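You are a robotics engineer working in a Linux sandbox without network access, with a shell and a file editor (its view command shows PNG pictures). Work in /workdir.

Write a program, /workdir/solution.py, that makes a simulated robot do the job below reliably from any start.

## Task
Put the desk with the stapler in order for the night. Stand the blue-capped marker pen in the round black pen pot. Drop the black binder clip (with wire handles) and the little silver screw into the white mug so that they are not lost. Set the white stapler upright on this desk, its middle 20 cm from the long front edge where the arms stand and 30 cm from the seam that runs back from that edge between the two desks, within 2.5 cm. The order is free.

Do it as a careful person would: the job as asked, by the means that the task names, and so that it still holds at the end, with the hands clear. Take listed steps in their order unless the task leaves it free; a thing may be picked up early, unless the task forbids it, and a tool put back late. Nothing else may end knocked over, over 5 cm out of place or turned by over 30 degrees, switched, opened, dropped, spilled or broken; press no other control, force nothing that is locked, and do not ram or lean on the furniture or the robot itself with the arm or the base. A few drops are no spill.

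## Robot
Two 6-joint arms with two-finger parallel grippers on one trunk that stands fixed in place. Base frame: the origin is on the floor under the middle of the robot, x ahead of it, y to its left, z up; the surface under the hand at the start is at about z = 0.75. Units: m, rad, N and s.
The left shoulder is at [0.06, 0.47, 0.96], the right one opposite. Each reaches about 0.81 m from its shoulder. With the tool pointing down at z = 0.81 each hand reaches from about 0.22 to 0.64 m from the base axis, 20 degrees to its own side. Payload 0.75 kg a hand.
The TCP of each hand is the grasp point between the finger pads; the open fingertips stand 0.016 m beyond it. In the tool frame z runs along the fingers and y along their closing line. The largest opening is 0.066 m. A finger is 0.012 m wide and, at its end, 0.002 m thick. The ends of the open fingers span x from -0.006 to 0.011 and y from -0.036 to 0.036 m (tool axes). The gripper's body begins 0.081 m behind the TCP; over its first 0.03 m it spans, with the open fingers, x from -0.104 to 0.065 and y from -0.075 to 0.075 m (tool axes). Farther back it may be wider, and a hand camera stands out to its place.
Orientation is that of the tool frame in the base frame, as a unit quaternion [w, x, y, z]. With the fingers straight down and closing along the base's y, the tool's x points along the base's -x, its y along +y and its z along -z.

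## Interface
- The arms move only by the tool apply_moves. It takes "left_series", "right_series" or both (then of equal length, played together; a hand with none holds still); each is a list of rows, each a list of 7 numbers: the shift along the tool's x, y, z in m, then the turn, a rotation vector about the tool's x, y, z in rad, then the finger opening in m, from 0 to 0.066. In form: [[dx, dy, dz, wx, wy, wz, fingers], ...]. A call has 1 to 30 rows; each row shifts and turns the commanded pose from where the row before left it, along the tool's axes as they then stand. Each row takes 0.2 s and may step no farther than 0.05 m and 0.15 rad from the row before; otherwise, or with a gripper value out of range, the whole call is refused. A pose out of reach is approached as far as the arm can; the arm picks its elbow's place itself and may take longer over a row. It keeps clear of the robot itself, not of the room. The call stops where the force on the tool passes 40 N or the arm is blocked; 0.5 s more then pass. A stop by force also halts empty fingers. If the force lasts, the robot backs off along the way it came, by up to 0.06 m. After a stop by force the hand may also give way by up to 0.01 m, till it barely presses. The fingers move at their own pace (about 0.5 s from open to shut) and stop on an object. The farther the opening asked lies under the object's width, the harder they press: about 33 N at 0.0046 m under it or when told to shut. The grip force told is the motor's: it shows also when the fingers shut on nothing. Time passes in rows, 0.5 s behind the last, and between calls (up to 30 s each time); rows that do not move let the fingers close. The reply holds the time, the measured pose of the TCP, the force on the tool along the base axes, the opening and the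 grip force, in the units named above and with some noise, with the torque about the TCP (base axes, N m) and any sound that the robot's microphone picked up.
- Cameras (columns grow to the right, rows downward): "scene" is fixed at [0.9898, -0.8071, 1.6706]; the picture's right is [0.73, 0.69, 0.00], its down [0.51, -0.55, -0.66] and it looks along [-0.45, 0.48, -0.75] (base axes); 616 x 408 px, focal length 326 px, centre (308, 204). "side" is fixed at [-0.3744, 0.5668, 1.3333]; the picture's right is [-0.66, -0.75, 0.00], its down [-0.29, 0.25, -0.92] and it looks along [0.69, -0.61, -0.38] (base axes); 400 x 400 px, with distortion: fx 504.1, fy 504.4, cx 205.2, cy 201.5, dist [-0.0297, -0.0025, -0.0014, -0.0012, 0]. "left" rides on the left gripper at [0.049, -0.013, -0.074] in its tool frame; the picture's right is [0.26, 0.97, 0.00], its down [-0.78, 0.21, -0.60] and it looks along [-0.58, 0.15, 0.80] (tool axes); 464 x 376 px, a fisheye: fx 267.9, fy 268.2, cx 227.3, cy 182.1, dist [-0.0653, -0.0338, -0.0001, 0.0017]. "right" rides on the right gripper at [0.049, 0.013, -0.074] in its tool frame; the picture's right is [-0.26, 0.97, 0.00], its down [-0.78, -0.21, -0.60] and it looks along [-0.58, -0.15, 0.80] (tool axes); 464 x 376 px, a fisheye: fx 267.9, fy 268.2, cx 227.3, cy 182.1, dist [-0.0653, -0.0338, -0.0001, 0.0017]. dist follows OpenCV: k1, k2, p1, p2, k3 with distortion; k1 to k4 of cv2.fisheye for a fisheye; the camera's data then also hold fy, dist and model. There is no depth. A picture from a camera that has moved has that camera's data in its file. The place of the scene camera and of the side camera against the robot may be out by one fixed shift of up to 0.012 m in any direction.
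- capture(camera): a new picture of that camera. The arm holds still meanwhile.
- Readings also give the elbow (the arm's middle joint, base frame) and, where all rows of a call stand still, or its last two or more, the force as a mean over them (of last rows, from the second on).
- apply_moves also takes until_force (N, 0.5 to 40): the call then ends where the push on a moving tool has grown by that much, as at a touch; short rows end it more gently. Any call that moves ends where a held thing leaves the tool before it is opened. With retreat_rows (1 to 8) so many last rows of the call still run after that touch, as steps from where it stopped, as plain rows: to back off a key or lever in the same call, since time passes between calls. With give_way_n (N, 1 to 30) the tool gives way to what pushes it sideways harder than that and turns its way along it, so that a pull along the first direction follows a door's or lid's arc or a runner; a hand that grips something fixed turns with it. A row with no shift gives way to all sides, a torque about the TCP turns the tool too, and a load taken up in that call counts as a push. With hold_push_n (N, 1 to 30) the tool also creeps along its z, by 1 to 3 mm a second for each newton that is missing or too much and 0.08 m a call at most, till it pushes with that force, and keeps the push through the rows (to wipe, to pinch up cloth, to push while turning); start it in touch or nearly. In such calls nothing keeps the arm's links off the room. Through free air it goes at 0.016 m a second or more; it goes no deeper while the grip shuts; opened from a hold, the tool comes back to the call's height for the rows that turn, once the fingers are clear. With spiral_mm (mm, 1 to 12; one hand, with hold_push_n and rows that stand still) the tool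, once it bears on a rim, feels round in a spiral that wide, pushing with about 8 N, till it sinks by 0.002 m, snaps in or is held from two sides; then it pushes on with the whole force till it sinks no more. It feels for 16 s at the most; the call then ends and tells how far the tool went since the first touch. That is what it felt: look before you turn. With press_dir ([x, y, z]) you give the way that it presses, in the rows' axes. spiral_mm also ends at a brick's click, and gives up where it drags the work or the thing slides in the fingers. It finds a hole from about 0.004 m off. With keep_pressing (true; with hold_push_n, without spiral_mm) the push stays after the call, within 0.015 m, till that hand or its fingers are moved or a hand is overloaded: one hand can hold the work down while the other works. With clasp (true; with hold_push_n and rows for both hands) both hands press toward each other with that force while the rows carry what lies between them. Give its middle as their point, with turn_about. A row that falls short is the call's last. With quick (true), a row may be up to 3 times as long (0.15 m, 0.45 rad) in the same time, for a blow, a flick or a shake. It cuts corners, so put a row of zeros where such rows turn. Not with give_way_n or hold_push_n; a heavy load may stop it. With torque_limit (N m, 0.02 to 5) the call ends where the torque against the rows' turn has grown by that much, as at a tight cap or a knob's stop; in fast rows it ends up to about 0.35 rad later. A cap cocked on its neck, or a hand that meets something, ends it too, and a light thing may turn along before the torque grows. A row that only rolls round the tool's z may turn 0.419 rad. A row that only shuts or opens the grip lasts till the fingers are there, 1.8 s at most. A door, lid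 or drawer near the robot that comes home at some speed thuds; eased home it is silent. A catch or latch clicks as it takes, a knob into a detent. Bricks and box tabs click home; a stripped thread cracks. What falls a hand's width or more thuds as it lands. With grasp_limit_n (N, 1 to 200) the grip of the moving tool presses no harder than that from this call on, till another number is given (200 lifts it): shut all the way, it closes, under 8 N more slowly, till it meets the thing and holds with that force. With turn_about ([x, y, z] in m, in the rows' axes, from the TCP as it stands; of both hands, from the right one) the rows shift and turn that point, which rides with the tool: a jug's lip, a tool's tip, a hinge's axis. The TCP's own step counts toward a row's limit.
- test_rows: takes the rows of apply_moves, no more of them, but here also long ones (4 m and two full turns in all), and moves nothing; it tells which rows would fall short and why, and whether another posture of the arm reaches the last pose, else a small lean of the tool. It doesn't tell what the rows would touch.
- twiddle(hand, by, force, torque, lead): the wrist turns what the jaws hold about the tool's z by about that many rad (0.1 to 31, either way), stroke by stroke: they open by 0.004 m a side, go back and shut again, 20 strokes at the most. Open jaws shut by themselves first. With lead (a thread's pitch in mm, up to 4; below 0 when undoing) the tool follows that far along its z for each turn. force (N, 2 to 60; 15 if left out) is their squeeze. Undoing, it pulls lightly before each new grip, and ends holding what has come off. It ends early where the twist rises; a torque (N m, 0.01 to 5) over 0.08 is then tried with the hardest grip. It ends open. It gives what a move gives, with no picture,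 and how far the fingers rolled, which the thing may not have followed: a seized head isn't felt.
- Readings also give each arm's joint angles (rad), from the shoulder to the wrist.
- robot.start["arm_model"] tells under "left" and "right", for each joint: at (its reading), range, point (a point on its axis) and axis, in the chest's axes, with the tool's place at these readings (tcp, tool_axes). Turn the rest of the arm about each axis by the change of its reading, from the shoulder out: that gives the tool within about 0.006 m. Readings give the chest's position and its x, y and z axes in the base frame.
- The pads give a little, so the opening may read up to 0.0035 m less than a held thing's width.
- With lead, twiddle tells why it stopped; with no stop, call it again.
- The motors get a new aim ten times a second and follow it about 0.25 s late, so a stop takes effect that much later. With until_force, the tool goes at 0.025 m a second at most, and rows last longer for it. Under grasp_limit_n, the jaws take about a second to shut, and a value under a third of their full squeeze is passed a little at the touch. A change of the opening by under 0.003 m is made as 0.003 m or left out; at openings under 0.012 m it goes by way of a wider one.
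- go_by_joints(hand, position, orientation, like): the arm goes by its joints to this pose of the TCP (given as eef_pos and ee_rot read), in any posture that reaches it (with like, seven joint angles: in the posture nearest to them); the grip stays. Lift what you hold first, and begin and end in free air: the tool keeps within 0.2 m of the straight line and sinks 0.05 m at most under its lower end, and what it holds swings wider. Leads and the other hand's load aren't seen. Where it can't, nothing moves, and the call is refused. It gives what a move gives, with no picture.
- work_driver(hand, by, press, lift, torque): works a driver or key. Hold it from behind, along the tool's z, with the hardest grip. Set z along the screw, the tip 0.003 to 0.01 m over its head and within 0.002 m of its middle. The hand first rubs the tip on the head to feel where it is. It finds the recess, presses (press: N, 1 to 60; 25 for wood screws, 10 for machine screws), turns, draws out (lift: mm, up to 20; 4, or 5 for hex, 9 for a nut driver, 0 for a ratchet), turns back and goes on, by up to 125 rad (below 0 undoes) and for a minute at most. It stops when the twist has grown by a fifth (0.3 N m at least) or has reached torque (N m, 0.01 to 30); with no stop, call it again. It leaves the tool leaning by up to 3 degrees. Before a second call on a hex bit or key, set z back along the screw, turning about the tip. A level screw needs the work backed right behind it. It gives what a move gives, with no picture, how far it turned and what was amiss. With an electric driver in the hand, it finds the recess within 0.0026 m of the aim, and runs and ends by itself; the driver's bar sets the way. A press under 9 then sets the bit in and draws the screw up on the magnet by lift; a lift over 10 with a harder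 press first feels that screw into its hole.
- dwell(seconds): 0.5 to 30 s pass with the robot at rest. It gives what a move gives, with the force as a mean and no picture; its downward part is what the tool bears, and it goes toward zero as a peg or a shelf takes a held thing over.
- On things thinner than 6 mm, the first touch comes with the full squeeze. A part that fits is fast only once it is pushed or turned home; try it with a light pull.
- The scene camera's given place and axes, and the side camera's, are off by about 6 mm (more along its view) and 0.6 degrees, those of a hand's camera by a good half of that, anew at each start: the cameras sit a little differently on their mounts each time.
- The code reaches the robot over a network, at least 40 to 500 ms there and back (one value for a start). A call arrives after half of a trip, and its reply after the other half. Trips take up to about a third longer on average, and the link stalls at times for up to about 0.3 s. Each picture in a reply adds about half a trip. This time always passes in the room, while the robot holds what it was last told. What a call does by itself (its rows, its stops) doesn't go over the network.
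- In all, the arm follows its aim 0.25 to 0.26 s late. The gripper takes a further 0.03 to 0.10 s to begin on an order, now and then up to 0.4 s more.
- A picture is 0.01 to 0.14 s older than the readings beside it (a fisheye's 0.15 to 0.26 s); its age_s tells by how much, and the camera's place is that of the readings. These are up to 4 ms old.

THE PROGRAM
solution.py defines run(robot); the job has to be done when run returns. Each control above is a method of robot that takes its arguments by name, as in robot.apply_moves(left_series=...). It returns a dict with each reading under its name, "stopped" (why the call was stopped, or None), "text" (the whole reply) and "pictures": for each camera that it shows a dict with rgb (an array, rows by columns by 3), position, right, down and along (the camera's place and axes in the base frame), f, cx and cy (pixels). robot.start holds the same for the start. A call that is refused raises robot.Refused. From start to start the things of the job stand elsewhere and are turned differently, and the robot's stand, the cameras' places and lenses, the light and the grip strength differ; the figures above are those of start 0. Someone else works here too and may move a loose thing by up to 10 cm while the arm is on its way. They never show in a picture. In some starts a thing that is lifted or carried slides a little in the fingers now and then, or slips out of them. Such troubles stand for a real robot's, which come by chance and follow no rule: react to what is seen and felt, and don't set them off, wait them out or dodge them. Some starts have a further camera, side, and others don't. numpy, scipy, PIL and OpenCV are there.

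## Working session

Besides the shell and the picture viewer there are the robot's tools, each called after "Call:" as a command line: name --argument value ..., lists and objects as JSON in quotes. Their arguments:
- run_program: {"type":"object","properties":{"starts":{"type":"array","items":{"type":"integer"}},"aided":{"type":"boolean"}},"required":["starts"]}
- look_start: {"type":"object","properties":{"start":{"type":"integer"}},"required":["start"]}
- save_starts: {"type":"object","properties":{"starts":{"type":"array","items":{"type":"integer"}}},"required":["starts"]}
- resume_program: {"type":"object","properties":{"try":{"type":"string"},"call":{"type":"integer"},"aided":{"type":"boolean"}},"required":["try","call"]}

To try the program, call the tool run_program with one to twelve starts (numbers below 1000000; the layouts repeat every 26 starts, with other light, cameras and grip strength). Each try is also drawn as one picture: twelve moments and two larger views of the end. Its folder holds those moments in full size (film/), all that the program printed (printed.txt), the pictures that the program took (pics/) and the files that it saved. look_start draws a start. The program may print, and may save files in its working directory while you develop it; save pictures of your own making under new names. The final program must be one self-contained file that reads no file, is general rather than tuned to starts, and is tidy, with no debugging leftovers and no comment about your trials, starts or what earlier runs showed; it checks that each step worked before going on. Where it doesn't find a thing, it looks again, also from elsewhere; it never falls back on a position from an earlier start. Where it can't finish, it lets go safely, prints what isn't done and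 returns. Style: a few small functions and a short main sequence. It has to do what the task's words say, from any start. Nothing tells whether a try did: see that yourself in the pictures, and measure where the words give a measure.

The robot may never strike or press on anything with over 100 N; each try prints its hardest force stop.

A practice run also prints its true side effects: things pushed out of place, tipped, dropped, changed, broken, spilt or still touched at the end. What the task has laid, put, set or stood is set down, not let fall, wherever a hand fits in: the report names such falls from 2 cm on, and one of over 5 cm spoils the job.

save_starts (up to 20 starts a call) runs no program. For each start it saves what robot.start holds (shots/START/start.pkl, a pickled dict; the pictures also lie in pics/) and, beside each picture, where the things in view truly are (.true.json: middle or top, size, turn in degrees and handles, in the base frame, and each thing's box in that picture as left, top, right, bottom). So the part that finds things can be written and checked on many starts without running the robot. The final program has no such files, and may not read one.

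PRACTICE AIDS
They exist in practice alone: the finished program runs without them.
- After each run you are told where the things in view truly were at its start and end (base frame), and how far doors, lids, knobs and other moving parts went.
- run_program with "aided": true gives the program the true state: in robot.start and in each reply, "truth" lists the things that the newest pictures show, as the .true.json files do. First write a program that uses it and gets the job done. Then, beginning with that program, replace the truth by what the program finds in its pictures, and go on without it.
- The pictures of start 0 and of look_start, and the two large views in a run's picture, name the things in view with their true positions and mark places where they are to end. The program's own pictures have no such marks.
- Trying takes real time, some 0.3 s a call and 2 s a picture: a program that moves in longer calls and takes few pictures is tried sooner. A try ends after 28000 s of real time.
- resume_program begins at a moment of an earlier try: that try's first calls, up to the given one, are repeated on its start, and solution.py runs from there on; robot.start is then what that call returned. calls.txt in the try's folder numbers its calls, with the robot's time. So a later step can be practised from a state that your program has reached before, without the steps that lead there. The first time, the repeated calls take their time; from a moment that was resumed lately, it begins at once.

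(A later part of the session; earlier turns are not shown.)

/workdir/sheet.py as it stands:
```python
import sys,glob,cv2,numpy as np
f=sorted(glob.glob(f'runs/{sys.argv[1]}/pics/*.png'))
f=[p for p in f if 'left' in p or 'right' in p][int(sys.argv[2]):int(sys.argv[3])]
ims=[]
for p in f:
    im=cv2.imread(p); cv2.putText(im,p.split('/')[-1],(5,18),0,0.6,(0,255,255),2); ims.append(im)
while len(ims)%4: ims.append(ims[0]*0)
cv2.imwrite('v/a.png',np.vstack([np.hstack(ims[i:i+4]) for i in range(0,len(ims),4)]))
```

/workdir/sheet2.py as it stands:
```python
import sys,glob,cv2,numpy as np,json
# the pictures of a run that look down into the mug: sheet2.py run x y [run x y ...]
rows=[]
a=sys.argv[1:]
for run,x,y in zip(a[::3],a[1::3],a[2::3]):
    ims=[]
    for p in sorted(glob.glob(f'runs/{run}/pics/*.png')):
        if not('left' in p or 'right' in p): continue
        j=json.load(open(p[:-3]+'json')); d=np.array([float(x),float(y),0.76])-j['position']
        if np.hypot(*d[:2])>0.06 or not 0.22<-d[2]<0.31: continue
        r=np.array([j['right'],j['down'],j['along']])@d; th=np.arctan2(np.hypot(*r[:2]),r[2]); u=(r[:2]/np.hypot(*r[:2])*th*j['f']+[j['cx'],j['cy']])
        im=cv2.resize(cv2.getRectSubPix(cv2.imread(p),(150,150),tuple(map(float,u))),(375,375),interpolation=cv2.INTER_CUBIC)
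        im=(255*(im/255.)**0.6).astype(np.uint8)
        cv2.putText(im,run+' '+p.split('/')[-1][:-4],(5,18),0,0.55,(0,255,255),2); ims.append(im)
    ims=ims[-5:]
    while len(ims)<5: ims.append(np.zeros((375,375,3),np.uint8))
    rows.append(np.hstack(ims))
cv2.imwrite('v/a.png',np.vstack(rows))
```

View /workdir/v/a.png

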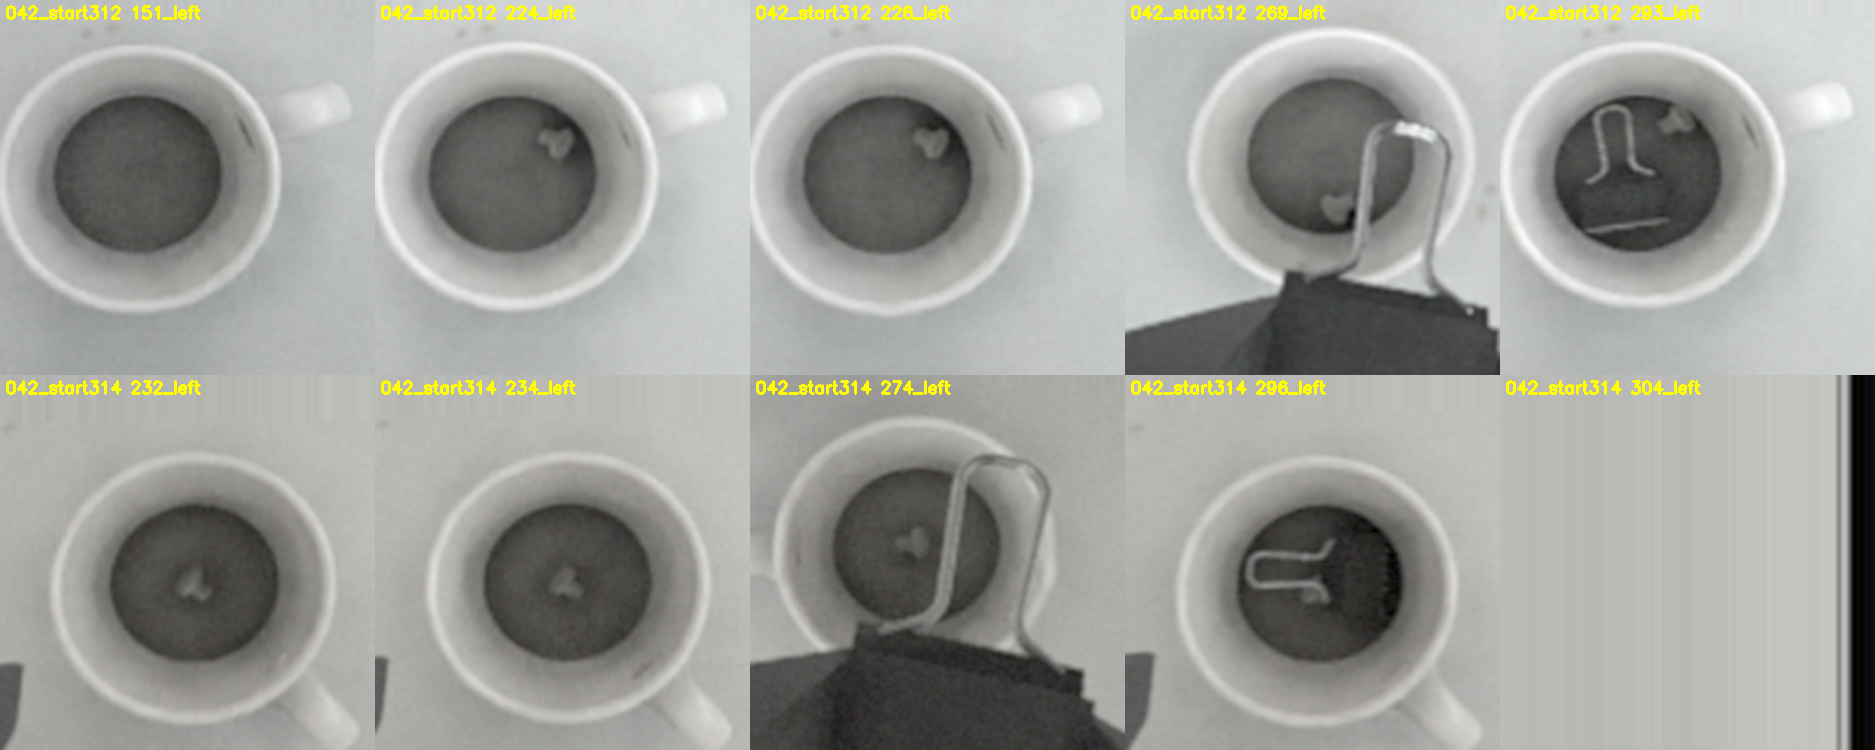

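Call:
run_program --starts '[318,319,320,321,322,323,324,325,326,327]'

```text
start 318: the program ran to its end; ended at 871 s after 654 calls; force stops 0; side effects: none; picture: runs/043_start318/film.png
truly, at the start (base frame, m): marker pen middle [0.276, -0.1, 0.759], turned -9.0 degrees; pen pot middle [0.446, -0.231, 0.799], turned -78.0 degrees; furniture screw middle [0.196, 0.377, 0.756], turned -132.0 degrees; mug middle [0.442, 0.329, 0.797], turned 119.0 degrees; binder clip middle [0.395, 0.094, 0.758], turned 155.0 degrees; stapler middle [0.572, 0.135, 0.763], turned -81.0 degrees; front right desk top [0.39, -0.15, 0.75], turned -90.0 degrees; stapler arm middle [0.572, 0.134, 0.792], turned to 0.0 degrees (shut 0.0, open 7.0)
truly, at the end (base frame, m): marker pen middle [0.453, -0.234, 0.822], turned -46.0 degrees; pen pot middle [0.446, -0.231, 0.799], turned -77.0 degrees; furniture screw middle [0.474, 0.324, 0.761], turned -5.0 degrees; mug middle [0.442, 0.329, 0.797], turned 119.0 degrees; binder clip middle [0.45, 0.313, 0.765], turned 174.0 degrees; stapler middle [0.302, 0.151, 0.763], turned -151.0 degrees; front right desk top [0.39, -0.15, 0.75], turned -90.0 degrees
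truly, parts that move: stapler arm turns from 0 (shut) to 7 (open) degrees: 0 at the start, 0 to 0 on the way, 0 at the end; ball head thumb screw turns from 0 (shut) to 180 (open) degrees: 0 at the start, 0 to 0 on the way, 0 at the end; ball head camera plate turns from 0 (shut) to 120 (open) degrees: -0 at the start, -0 to -0 on the way, -0 at the end; phone stand cradle turns from 0 (shut) to 50 (open) degrees: 0 at the start, 0 to 0 on the way, 0 at the end; clamp jaw slides from 0 (shut) to 32 (open) mm: -0 at the start, -0 to -0 on the way, -0 at the end; staple magazine turns from 0 (shut) to 6 (open) degrees: -0 at the start, -0 to -0 on the way, -0 at the end
the pen is not where it was
the right arm was stopped: stopped (right hand): the held thing left the tool; the commanded pose is now the measured one
the stapler is not where it was
the screw is not where it was
the screw is not in the fingers (opening 0.003 m)

start 319: the program ran to its end; ended at 578 s after 458 calls; force stops 0; side effects: none; picture: runs/043_start319/film.png
truly, at the start (base frame, m): marker pen middle [0.34, -0.039, 0.759], turned -101.0 degrees; pen pot middle [0.607, -0.022, 0.799], turned 107.0 degrees; furniture screw middle [0.237, 0.395, 0.756], turned 32.0 degrees; mug middle [0.378, 0.379, 0.797], turned 11.0 degrees; binder clip middle [0.463, 0.176, 0.758], turned -157.0 degrees; stapler middle [0.617, 0.193, 0.763], turned -81.0 degrees; front right desk top [0.44, -0.1, 0.75], turned -90.0 degrees; stapler arm middle [0.617, 0.192, 0.792], turned to 0.0 degrees (shut 0.0, open 7.0); staple magazine middle [0.616, 0.195, 0.771], turned to -0.0 degrees (shut 0.0, open 6.0)
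truly, at the end (base frame, m): marker pen middle [0.61, -0.022, 0.822], turned 49.0 degrees; pen pot middle [0.607, -0.022, 0.799], turned 107.0 degrees; furniture screw middle [0.347, 0.379, 0.761], turned -128.0 degrees; mug middle [0.378, 0.379, 0.797], turned 11.0 degrees; binder clip middle [0.362, 0.378, 0.773], turned 30.0 degrees; stapler middle [0.356, 0.204, 0.763], turned -122.0 degrees; front right desk top [0.44, -0.1, 0.75], turned -90.0 degrees; stapler arm middle [0.355, 0.203, 0.792], turned to 0.0 degrees (shut 0.0, open 7.0)
truly, parts that move: stapler arm turns from 0 (shut) to 7 (open) degrees: 0 at the start, 0 to 1.4 on the way, 0 at the end; staple magazine turns from 0 (shut) to 6 (open) degrees: -0 at the start, -0 to 6.5 on the way, -0 at the end; ball head thumb screw turns from 0 (shut) to 180 (open) degrees: 0 at the start, 0 to 0 on the way, 0 at the end; phone stand cradle turns from 0 (shut) to 50 (open) degrees: 0 at the start, 0 to 0 on the way, 0 at the end; ball head camera plate turns from 0 (shut) to 120 (open) degrees: -0 at the start, -0 to -0 on the way, -0 at the end; clamp jaw slides from 0 (shut) to 32 (open) mm: -0 at the start, -0 to -0 on the way, -0 at the end
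the left arm was stopped: stopped in row 3 (left hand): the held thing left the tool; the commanded pose is now the measured one
something is in the way above the stapler

start 320: the program ran to its end; ended at 381 s after 320 calls; force stops 0; side effects: none; picture: runs/043_start320/film.png
truly, at the start (base frame, m): marker pen middle [0.354, -0.006, 0.759], turned -15.0 degrees; pen pot middle [0.48, -0.154, 0.799], turned 59.0 degrees; furniture screw middle [0.279, 0.17, 0.756], turned -12.0 degrees; mug middle [0.395, 0.284, 0.797], turned -84.0 degrees; binder clip middle [0.557, 0.075, 0.758], turned -161.0 degrees; stapler middle [0.636, 0.126, 0.763], turned -81.0 degrees; front right desk top [0.44, -0.15, 0.75], turned -90.0 degrees
truly, at the end (base frame, m): marker pen middle [0.482, -0.152, 0.822], turned 122.0 degrees; pen pot middle [0.48, -0.154, 0.799], turned 59.0 degrees; mug middle [0.395, 0.284, 0.797], turned -84.0 degrees; binder clip middle [0.391, 0.3, 0.765], turned -139.0 degrees; stapler middle [0.351, 0.151, 0.763], turned 165.0 degrees; front right desk top [0.44, -0.15, 0.75], turned -90.0 degrees
truly, parts that move: stapler arm turns from 0 (shut) to 7 (open) degrees: 0 at the start, 0 to 0 on the way, 0 at the end; staple magazine turns from 0 (shut) to 6 (open) degrees: -0 at the start, -0 to -0 on the way, -0 at the end; ball head thumb screw turns from 0 (shut) to 180 (open) degrees: 0 at the start, 0 to 0 on the way, 0 at the end; phone stand cradle turns from 0 (shut) to 50 (open) degrees: 0 at the start, 0 to 0 on the way, 0 at the end; ball head camera plate turns from 0 (shut) to 120 (open) degrees: -0 at the start, -0 to 0.1 on the way, 0 at the end; clamp jaw slides from 0 (shut) to 32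 (open) mm: -0 at the start, -0 to -0 on the way, -0 at the end

start 321: the program ran to its end; ended at 547 s after 378 calls; force stops 0; side effects: none; picture: runs/043_start321/film.png
truly, at the start (base frame, m): marker pen middle [0.36, -0.138, 0.759], turned -86.0 degrees; pen pot middle [0.557, -0.024, 0.799], turned -68.0 degrees; furniture screw middle [0.404, 0.309, 0.756], turned 61.0 degrees; mug middle [0.543, 0.41, 0.797], turned 163.0 degrees; binder clip middle [0.46, -0.02, 0.758], turned 95.0 degrees; stapler middle [0.672, 0.11, 0.763], turned -81.0 degrees; front right desk top [0.49, -0.15, 0.75], turned -90.0 degrees; stapler arm middle [0.672, 0.109, 0.792], turned to 0.0 degrees (shut 0.0, open 7.0)
truly, at the end (base frame, m): marker pen middle [0.566, -0.021, 0.822], turned 13.0 degrees; pen pot middle [0.557, -0.024, 0.799], turned -68.0 degrees; furniture screw middle [0.555, 0.421, 0.761], turned -65.0 degrees; mug middle [0.543, 0.41, 0.797], turned 163.0 degrees; binder clip middle [0.562, 0.403, 0.768], turned 136.0 degrees; stapler middle [0.409, 0.151, 0.763], turned -152.0 degrees; front right desk top [0.49, -0.15, 0.75], turned -90.0 degrees
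truly, parts that move: stapler arm turns from 0 (shut) to 7 (open) degrees: 0 at the start, 0 to 0 on the way, 0 at the end; staple magazine turns from 0 (shut) to 6 (open) degrees: -0 at the start, -0 to -0 on the way, -0 at the end; ball head thumb screw turns from 0 (shut) to 180 (open) degrees: 0 at the start, 0 to 0 on the way, 0 at the end; ball head camera plate turns from 0 (shut) to 120 (open) degrees: -0 at the start, -0 to -0 on the way, -0 at the end; phone stand cradle turns from 0 (shut) to 50 (open) degrees: 0 at the start, 0 to 0 on the way, 0 at the end; clamp jaw slides from 0 (shut) to 32 (open) mm: -0 at the start, -0 to -0 on the way, -0 at the end
the clip is not where it was

start 322: the program ran to its end; ended at 516 s after 419 calls; force stops 0; side effects: none; picture: runs/043_start322/film.png
truly, at the start (base frame, m): marker pen middle [0.244, 0.085, 0.759], turned 109.0 degrees; pen pot middle [0.355, -0.097, 0.799], turned -71.0 degrees; furniture screw middle [0.355, 0.335, 0.756], turned -66.0 degrees; mug middle [0.451, 0.238, 0.797], turned 171.0 degrees; binder clip middle [0.554, 0.082, 0.758], turned 103.0 degrees; stapler middle [0.57, 0.238, 0.763], turned -81.0 degrees; front right desk top [0.39, -0.15, 0.75], turned -90.0 degrees; stapler arm middle [0.57, 0.237, 0.792], turned to 0.0 degrees (shut 0.0, open 7.0); phone stand cradle middle [0.658, 0.062, 0.787], turned to 0.0 degrees (shut 0.0, open 50.0)
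truly, at the end (base frame, m): marker pen middle [0.278, -0.073, 0.822], turned 145.0 degrees; pen pot middle [0.282, -0.071, 0.799], turned -71.0 degrees; furniture screw middle [0.476, 0.232, 0.761], turned 144.0 degrees; mug middle [0.451, 0.238, 0.797], turned 171.0 degrees; binder clip middle [0.471, 0.237, 0.773], turned 156.0 degrees; stapler middle [0.282, 0.154, 0.763], turned -180.0 degrees; front right desk top [0.39, -0.15, 0.75], turned -90.0 degrees
truly, parts that move: stapler arm turns from 0 (shut) to 7 (open) degrees: 0 at the start, 0 to 0 on the way, 0 at the end; phone stand cradle turns from 0 (shut) to 50 (open) degrees: 0 at the start, 0 to 0 on the way, 0 at the end; ball head thumb screw turns from 0 (shut) to 180 (open) degrees: 0 at the start, 0 to 0 on the way, 0 at the end; ball head camera plate turns from 0 (shut) to 120 (open) degrees: -0 at the start, -0 to -0 on the way, -0 at the end; clamp jaw slides from 0 (shut) to 32 (open) mm: -0 at the start, -0 to -0 on the way, -0 at the end; staple magazine turns from 0 (shut) to 6 (open) degrees: -0 at the start, -0 to -0 on the way, -0 at the end
the pen is not where it was

start 323: the program ran to its end; ended at 455 s after 324 calls; force stops 0; side effects: none; picture: runs/043_start323/film.png
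truly, at the start (base frame, m): marker pen middle [0.261, -0.133, 0.759], turned -44.0 degrees; pen pot middle [0.644, -0.059, 0.799], turned 114.0 degrees; furniture screw middle [0.241, 0.392, 0.756], turned -69.0 degrees; mug middle [0.509, 0.261, 0.797], turned 63.0 degrees; binder clip middle [0.462, 0.062, 0.758], turned -119.0 degrees; stapler middle [0.624, 0.157, 0.763], turned -81.0 degrees; front right desk top [0.44, -0.15, 0.75], turned -90.0 degrees; stapler arm middle [0.624, 0.156, 0.792], turned to 0.0 degrees (shut 0.0, open 7.0); staple magazine middle [0.623, 0.159, 0.771], turned to -0.0 degrees (shut 0.0, open 6.0); phone stand cradle middle [0.708, 0.062, 0.787], turned to 0.0 degrees (shut 0.0, open 50.0)
truly, at the end (base frame, m): marker pen middle [0.651, -0.055, 0.822], turned -66.0 degrees; pen pot middle [0.644, -0.059, 0.799], turned 114.0 degrees; furniture screw middle [0.512, 0.24, 0.763], turned 146.0 degrees; mug middle [0.509, 0.261, 0.797], turned 63.0 degrees; binder clip middle [0.488, 0.246, 0.782], turned -14.0 degrees; stapler middle [0.344, 0.152, 0.763], turned 177.0 degrees; front right desk top [0.44, -0.15, 0.75], turned -90.0 degrees
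truly, parts that move: stapler arm turns from 0 (shut) to 7 (open) degrees: 0 at the start, 0 to 0 on the way, 0 at the end; staple magazine turns from 0 (shut) to 6 (open) degrees: -0 at the start, -0 to -0 on the way, -0 at the end; phone stand cradle turns from 0 (shut) to 50 (open) degrees: 0 at the start, 0 to 0 on the way, 0 at the end; ball head thumb screw turns from 0 (shut) to 180 (open) degrees: 0 at the start, 0 to 0 on the way, 0 at the end; ball head camera plate turns from 0 (shut) to 120 (open) degrees: -0 at the start, -0 to -0 on the way, -0 at the end; clamp jaw slides from 0 (shut) to 32 (open) mm: -0 at the start, -0 to -0 on the way, -0 at the end

start 324: the program ran to its end; ended at 436 s after 321 calls; force stops 0; side effects: none; picture: runs/043_start324/film.png
truly, at the start (base frame, m): marker pen middle [0.227, 0.06, 0.759], turned -107.0 degrees; pen pot middle [0.482, -0.15, 0.799], turned -21.0 degrees; furniture screw middle [0.425, 0.183, 0.756], turned -53.0 degrees; mug middle [0.523, 0.402, 0.797], turned 120.0 degrees; binder clip middle [0.453, 0.098, 0.758], turned -71.0 degrees; stapler middle [0.624, 0.073, 0.763], turned -81.0 degrees; front right desk top [0.44, -0.15, 0.75], turned -90.0 degrees; stapler arm middle [0.624, 0.072, 0.792], turned to 0.0 degrees (shut 0.0, open 7.0)
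truly, at the end (base frame, m): marker pen middle [0.485, -0.156, 0.822], turned -138.0 degrees; pen pot middle [0.482, -0.15, 0.799], turned -21.0 degrees; furniture screw middle [0.537, 0.398, 0.762], turned -74.0 degrees; mug middle [0.523, 0.402, 0.797], turned 120.0 degrees; binder clip middle [0.519, 0.394, 0.782], turned -47.0 degrees; stapler middle [0.345, 0.152, 0.763], turned -166.0 degrees; front right desk top [0.44, -0.15, 0.75], turned -90.0 degrees
truly, parts that move: stapler arm turns from 0 (shut) to 7 (open) degrees: 0 at the start, 0 to 0 on the way, 0 at the end; staple magazine turns from 0 (shut) to 6 (open) degrees: -0 at the start, -0 to -0 on the way, -0 at the end; ball head thumb screw turns from 0 (shut) to 180 (open) degrees: 0 at the start, 0 to 0 on the way, 0 at the end; phone stand cradle turns from 0 (shut) to 50 (open) degrees: 0 at the start, 0 to 0 on the way, 0 at the end; ball head camera plate turns from 0 (shut) to 120 (open) degrees: -0 at the start, -0 to -0 on the way, -0 at the end; clamp jaw slides from 0 (shut) to 32 (open) mm: -0 at the start, -0 to -0 on the way, -0 at the end

start 325: the program ran to its end; ended at 420 s after 363 calls; force stops 0; side effects: none; picture: runs/043_start325/film.png
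truly, at the start (base frame, m): marker pen middle [0.274, -0.118, 0.759], turned -137.0 degrees; pen pot middle [0.443, -0.15, 0.799], turned 102.0 degrees; furniture screw middle [0.386, 0.254, 0.756], turned 153.0 degrees; mug middle [0.638, 0.274, 0.797], turned -33.0 degrees; binder clip middle [0.487, -0.058, 0.758], turned 92.0 degrees; stapler middle [0.675, 0.124, 0.763], turned -81.0 degrees; front right desk top [0.49, -0.2, 0.75], turned -90.0 degrees
truly, at the end (base frame, m): marker pen middle [0.439, -0.146, 0.822], turned -58.0 degrees; pen pot middle [0.443, -0.15, 0.799], turned 102.0 degrees; mug middle [0.638, 0.274, 0.797], turned -33.0 degrees; binder clip middle [0.631, 0.286, 0.782], turned 155.0 degrees; stapler middle [0.401, 0.102, 0.763], turned -136.0 degrees; front right desk top [0.49, -0.2, 0.75], turned -90.0 degrees
truly, parts that move: stapler arm turns from 0 (shut) to 7 (open) degrees: 0 at the start, 0 to 0 on the way, 0 at the end; staple magazine turns from 0 (shut) to 6 (open) degrees: -0 at the start, -0 to -0 on the way, -0 at the end; ball head thumb screw turns from 0 (shut) to 180 (open) degrees: 0 at the start, 0 to 0 on the way, 0 at the end; ball head camera plate turns from 0 (shut) to 120 (open) degrees: -0 at the start, -0 to -0 on the way, -0 at the end; clamp jaw slides from 0 (shut) to 32 (open) mm: -0 at the start, -0 to -0 on the way, -0 at the end; phone stand cradle turns from 0 (shut) to 50 (open) degrees: 0 at the start, 0 to 0 on the way, 0 at the end

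start 326: the program ran to its end; ended at 669 s after 451 calls; force stops 17, the hardest at 40 N; side effects: none; picture: runs/043_start326/film.png
truly, at the start (base frame, m): marker pen middle [0.288, -0.04, 0.759], turned 149.0 degrees; pen pot middle [0.637, -0.041, 0.799], turned 166.0 degrees; furniture screw middle [0.337, 0.093, 0.756], turned -28.0 degrees; mug middle [0.547, 0.254, 0.797], turned -7.0 degrees; binder clip middle [0.59, 0.154, 0.758], turned -125.0 degrees; stapler middle [0.666, 0.103, 0.763], turned -81.0 degrees; front right desk top [0.49, -0.2, 0.75], turned -90.0 degrees
truly, at the end (base frame, m): marker pen middle [0.632, -0.035, 0.822], turned 4.0 degrees; pen pot middle [0.637, -0.041, 0.799], turned 167.0 degrees; mug middle [0.547, 0.254, 0.797], turned -7.0 degrees; binder clip middle [0.53, 0.257, 0.765], turned -33.0 degrees; stapler middle [0.408, 0.101, 0.763], turned -136.0 degrees; front right desk top [0.49, -0.2, 0.75], turned -90.0 degrees
truly, parts that move: stapler arm turns from 0 (shut) to 7 (open) degrees: 0 at the start, 0 to 0 on the way, 0 at the end; staple magazine turns from 0 (shut) to 6 (open) degrees: -0 at the start, -0 to -0 on the way, -0 at the end; ball head thumb screw turns from 0 (shut) to 180 (open) degrees: 0 at the start, 0 to 0 on the way, 0 at the end; ball head camera plate turns from 0 (shut) to 120 (open) degrees: -0 at the start, -0 to -0 on the way, -0 at the end; clamp jaw slides from 0 (shut) to 32 (open) mm: -0 at the start, -0 to -0 on the way, -0 at the end; phone stand cradle turns from 0 (shut) to 50 (open) degrees: 0 at the start, 0 to 0 on the way, 0 at the end
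the left arm was stopped: stopped (left hand): the force on the tool passed its limit at 40 N (the readings are from after the stop); the commanded pose is now the measured one

start 327: the program ran to its end; ended at 396 s after 324 calls; force stops 0; side effects: none; picture: runs/043_start327/film.png
truly, at the start (base frame, m): marker pen middle [0.397, 0.076, 0.759], turned 100.0 degrees; pen pot middle [0.542, -0.146, 0.799], turned -150.0 degrees; furniture screw middle [0.383, 0.254, 0.756], turned -111.0 degrees; mug middle [0.362, 0.387, 0.797], turned -137.0 degrees; binder clip middle [0.524, 0.201, 0.758], turned -79.0 degrees; stapler middle [0.621, 0.129, 0.763], turned -81.0 degrees; front right desk top [0.44, -0.1, 0.75], turned -90.0 degrees; stapler arm middle [0.621, 0.128, 0.792], turned to 0.0 degrees (shut 0.0, open 7.0)
truly, at the end (base frame, m): marker pen middle [0.547, -0.143, 0.822], turned -31.0 degrees; pen pot middle [0.542, -0.146, 0.799], turned -150.0 degrees; mug middle [0.362, 0.387, 0.797], turned -137.0 degrees; binder clip middle [0.368, 0.388, 0.782], turned -119.0 degrees; stapler middle [0.354, 0.199, 0.763], turned -152.0 degrees; front right desk top [0.44, -0.1, 0.75], turned -90.0 degrees
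truly, parts that move: stapler arm turns from 0 (shut) to 7 (open) degrees: 0 at the start, 0 to 0 on the way, 0 at the end; staple magazine turns from 0 (shut) to 6 (open) degrees: -0 at the start, -0 to -0 on the way, -0 at the end; ball head thumb screw turns from 0 (shut) to 180 (open) degrees: 0 at the start, 0 to 0 on the way, 0 at the end; phone stand cradle turns from 0 (shut) to 50 (open) degrees: 0 at the start, 0 to 0 on the way, 0 at the end; ball head camera plate turns from 0 (shut) to 120 (open) degrees: -0 at the start, -0 to -0 on the way, -0 at the end; clamp jaw slides from 0 (shut) to 32 (open) mm: -0 at the start, -0 to -0 on the way, -0 at the end
```

```bash
cd /workdir && python sheet2.py 043_start320 0.393 0.303 043_start325 0.622 0.284 043_start326 0.528 0.256 043_start327 0.376 0.400
```

```text
(no output)
```

View /workdir/v/a.png

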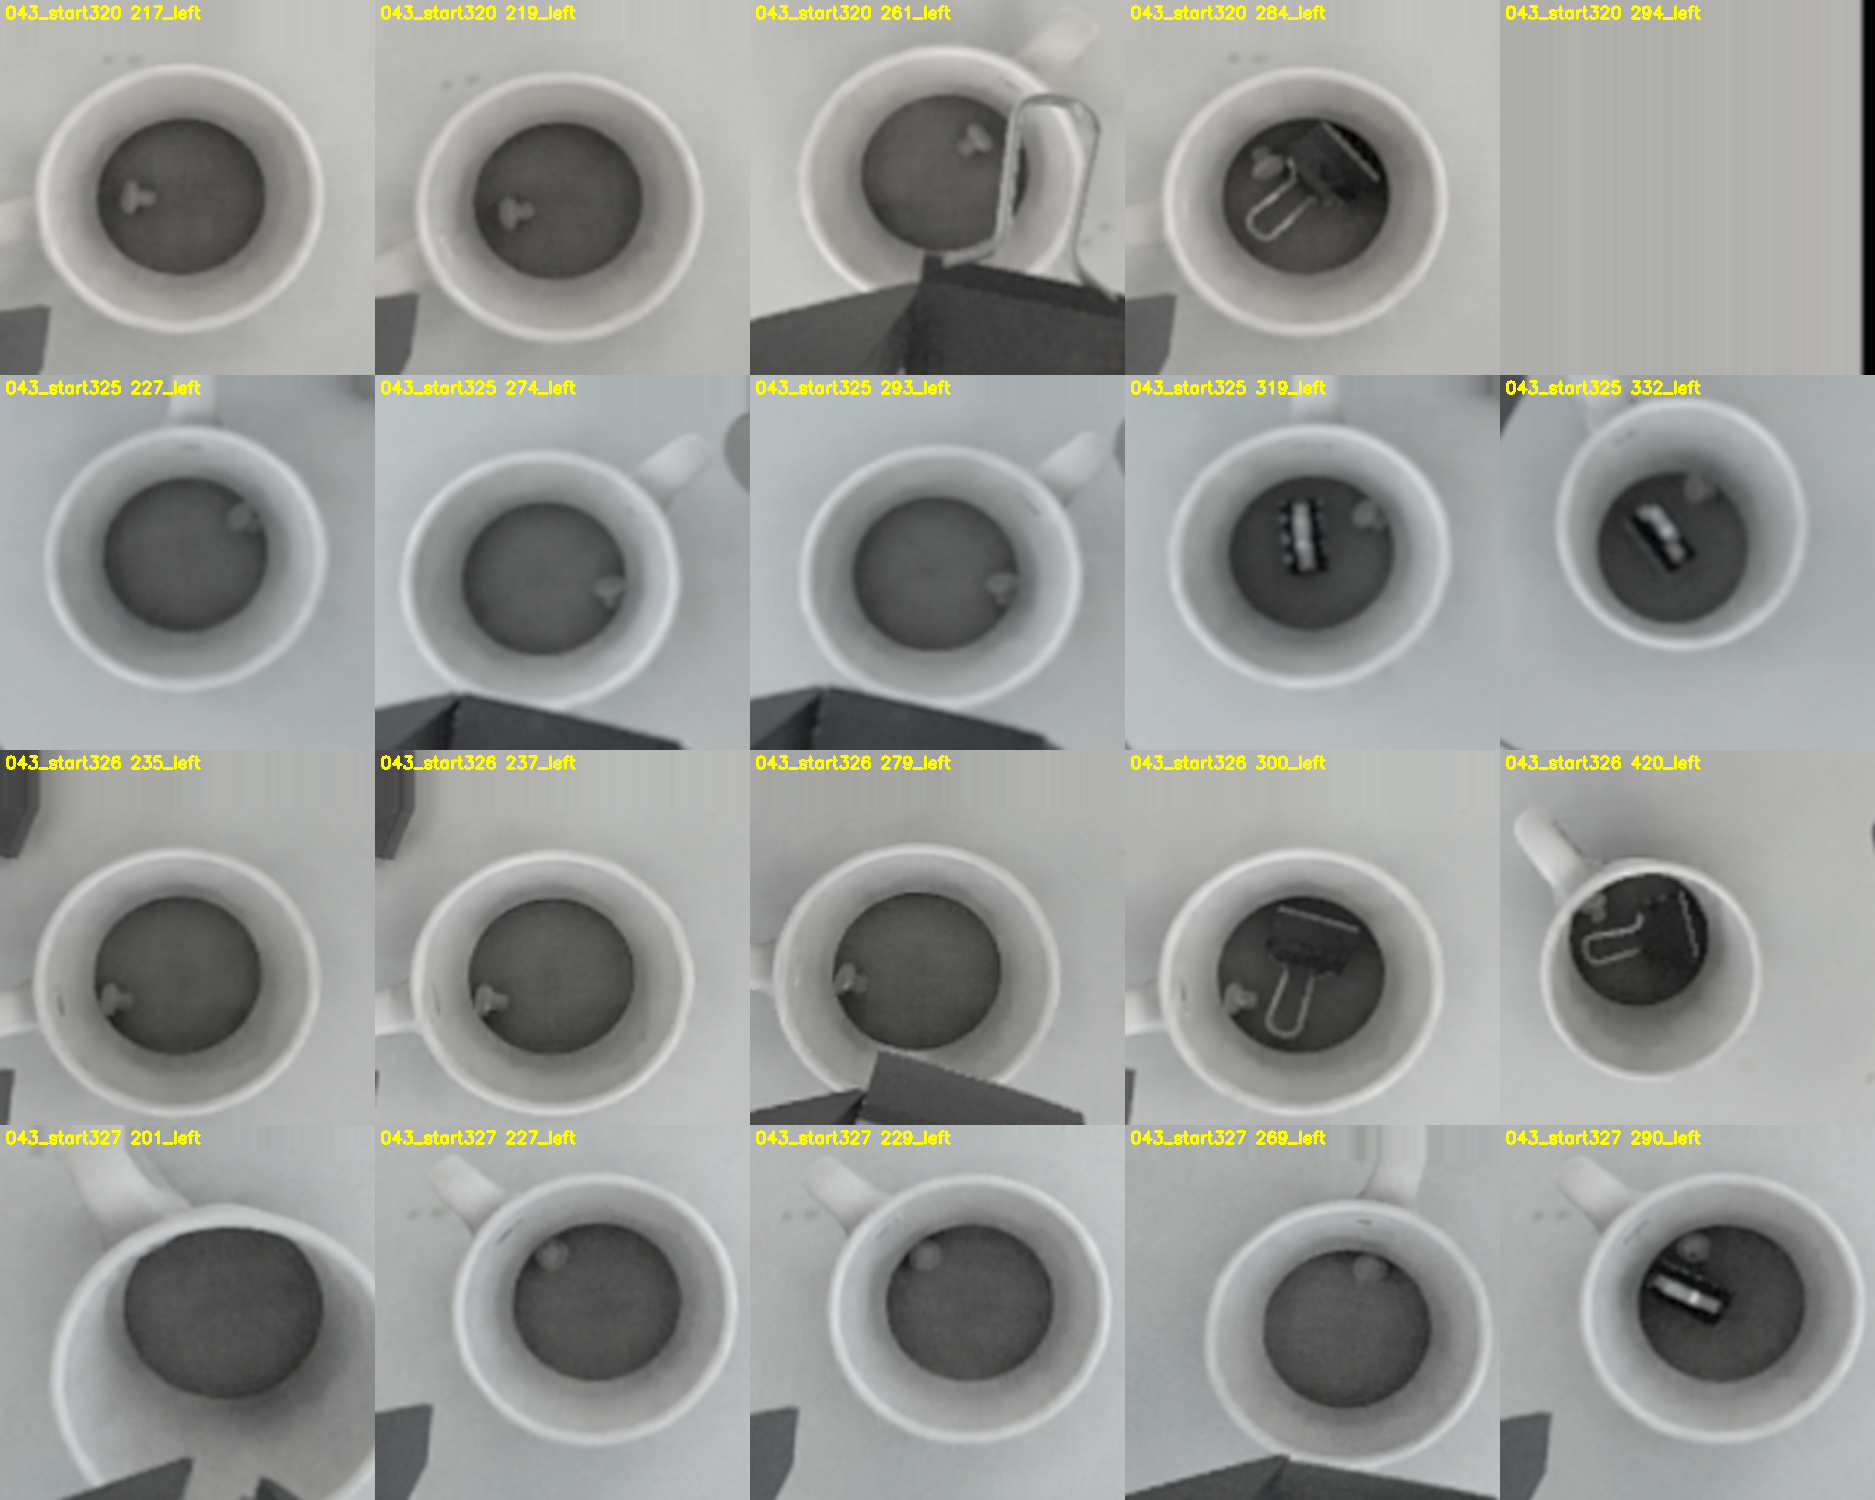

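View /workdir/runs/043_start319/film.png

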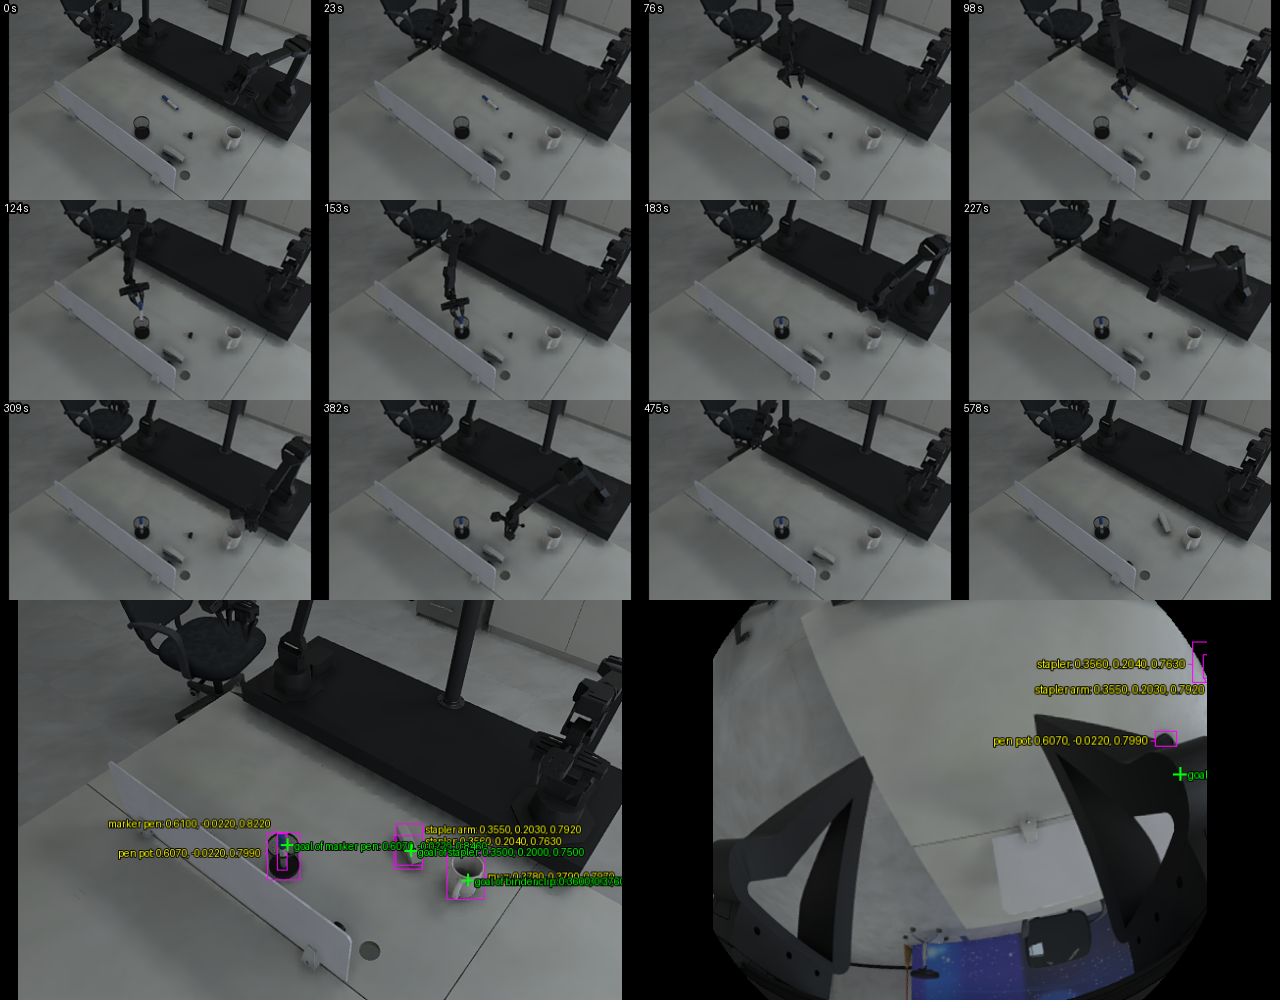

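```bash
cd /workdir && python sheet.py 043_start319 -23 -3 && python - <<'E'
import cv2
im=cv2.imread('/workdir/v/a.png'); import numpy as np
h=376
cv2.imwrite('/workdir/v/a.png',np.vstack([im[:h],im[4*h:]]))
E
tail -150 runs/043_start319/calls.txt | head -60 | tr '\n' ';'
```

```text
309 390.1 s apply_moves;310 391.3 s go_by_joints;311 392.6 s go_by_joints;312 392.7 s capture;313 394.1 s go_by_joints;314 395.1 s apply_moves;315 396.1 s apply_moves;316 397.1 s apply_moves;317 398.1 s apply_moves;318 399.1 s apply_moves;319 400.1 s apply_moves;320 401.1 s apply_moves;321 402.1 s apply_moves;322 403.1 s apply_moves;323 404.1 s apply_moves;324 405.1 s apply_moves;325 406.1 s apply_moves;326 407.2 s apply_moves;327 407.3 s capture;328 408.6 s apply_moves;329 410.4 s apply_moves;330 411.8 s apply_moves;331 413.0 s go_by_joints;332 413.1 s capture;333 414.9 s go_by_joints;334 415.0 s capture;335 416.4 s go_by_joints;336 417.7 s go_by_joints;337 417.8 s capture;338 418.8 s go_by_joints;339 420.3 s go_by_joints;340 421.8 s go_by_joints;341 423.2 s go_by_joints;342 424.1 s go_by_joints;343 424.2 s capture;344 427.2 s go_by_joints;345 428.9 s go_by_joints;346 430.5 s go_by_joints;347 431.5 s go_by_joints;348 432.9 s apply_moves;349 433.0 s capture;350 434.0 s apply_moves;351 435.0 s apply_moves;352 436.0 s apply_moves;353 437.0 s apply_moves;354 438.0 s apply_moves;355 439.0 s apply_moves;356 440.0 s apply_moves;357 441.0 s apply_moves;358 442.0 s apply_moves;359 443.0 s apply_moves;360 444.0 s apply_moves;361 445.0 s apply_moves;362 446.2 s apply_moves;363 448.4 s apply_moves;364 449.6 s apply_moves;365 450.9 s apply_moves;366 451.8 s go_by_joints;367 453.4 s go_by_joints;368 455.0 s go_by_joints;
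```

View /workdir/v/a.png

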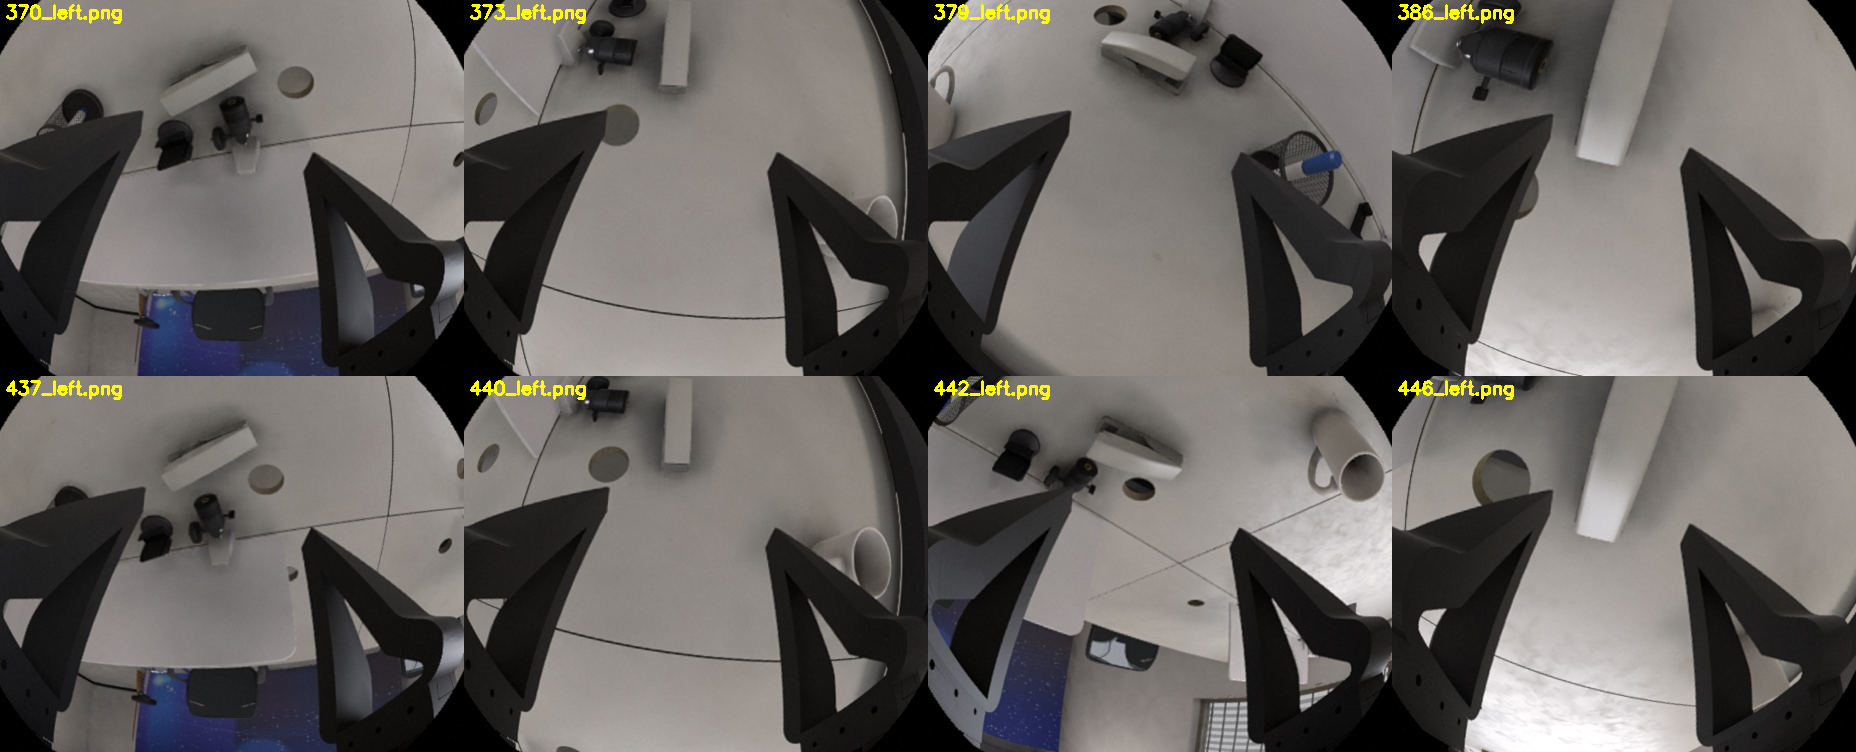

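```bash
cd /workdir && ls runs/043_start322/pics/*.png | tail -14 | xargs -n1 basename | tr '\n' ' '; python sheet.py 043_start322 -8 1000; cat devutil.py | head -60; cat runs/043_start322/pics/$(ls runs/043_start322/pics | grep json | tail -1)
```

```text
321_left.png 323_left.png 329_left.png 343_left.png 365_left.png 381_left.png 388_left.png 390_left.png 392_left.png 395_left.png 401_left.png 451_left.png 453_left.png 456_left.png import pickle, numpy as np
np.set_printoptions(suppress=True,linewidth=200,precision=3)
class FakeRobot:
    class Refused(Exception): pass
    def __init__(s,start): s.start=start
def truth_poses(T):
    def P(n,d=0,a=0):
        t=T[n]; y=np.radians(t['yaw'])+a; return np.array([t['centre'][0]+d*np.cos(y),t['centre'][1]+d*np.sin(y),y])
    N=dict(pen=('marker pen',),pot=('pen pot',),screw=('furniture screw',),mug=('mug',-0.019),clip=('binder clip',-0.0165,np.pi/2),stapler=('stapler',))
    return {k:P(*v) for k,v in N.items() if v[0] in T}
{"position": [0.217, 0.0445, 1.0737], "right": [-0.9782, 0.2041, 0.0389], "down": [0.1767, 0.7181, 0.6732], "along": [0.1095, 0.6653, -0.7385], "f": 267.9, "cx": 227.3, "cy": 182.1, "fy": 268.2, "dist": [-0.0653, -0.0338, -0.0001, 0.0017], "model": "fisheye", "age_s": 0.197}
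```

View /workdir/v/a.png

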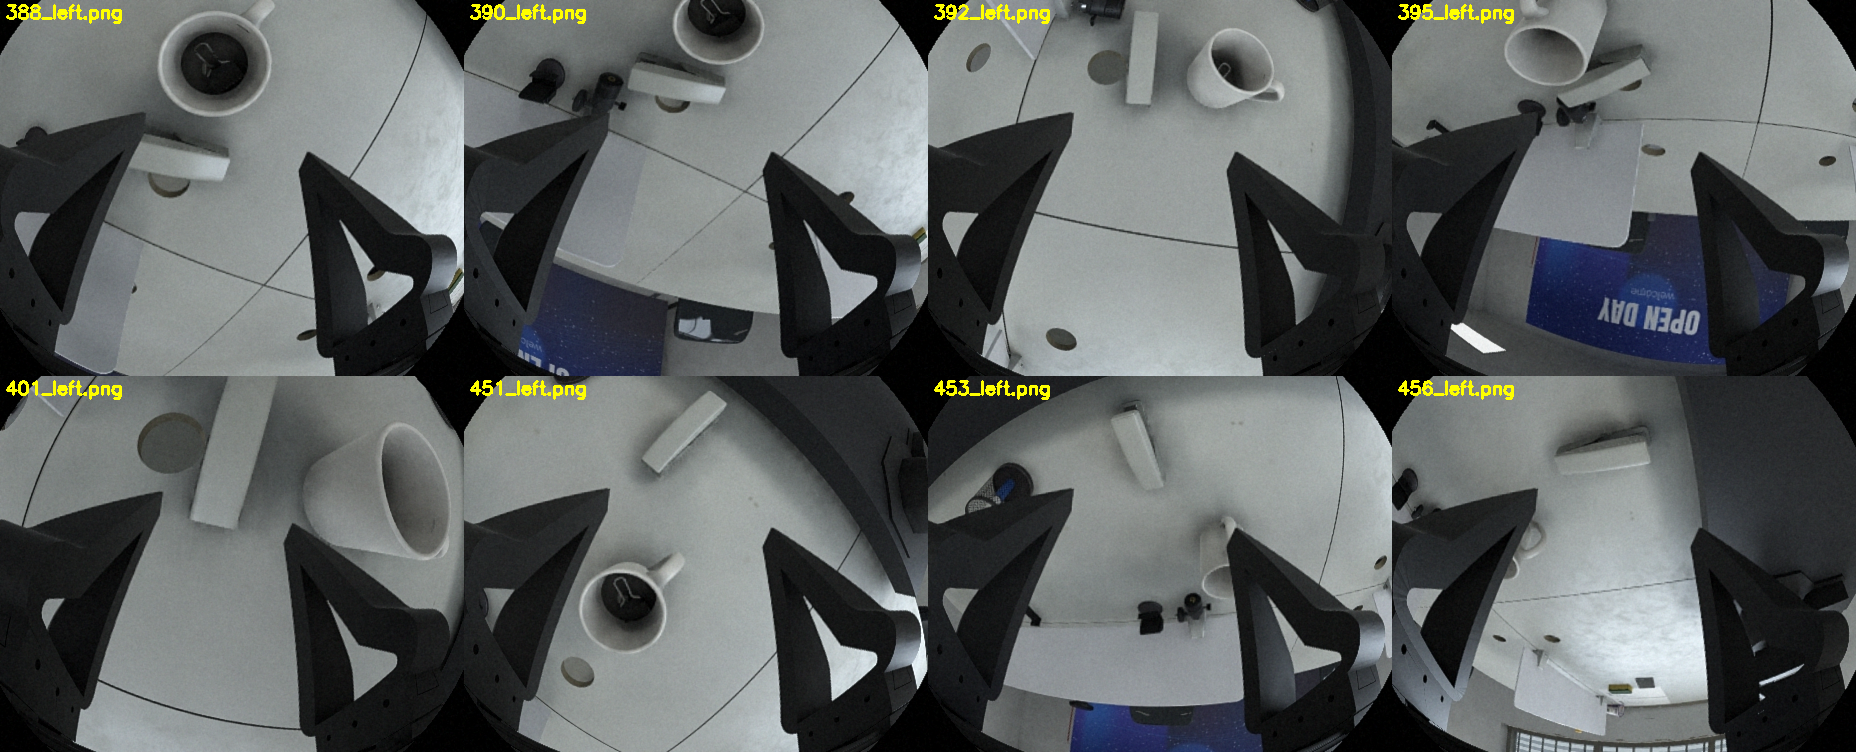

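```bash
cd /workdir && cat stub.py && cp stub.py solution.py
```

```text
import sys
sys.path.insert(0, '/workdir')
from dev import run
```

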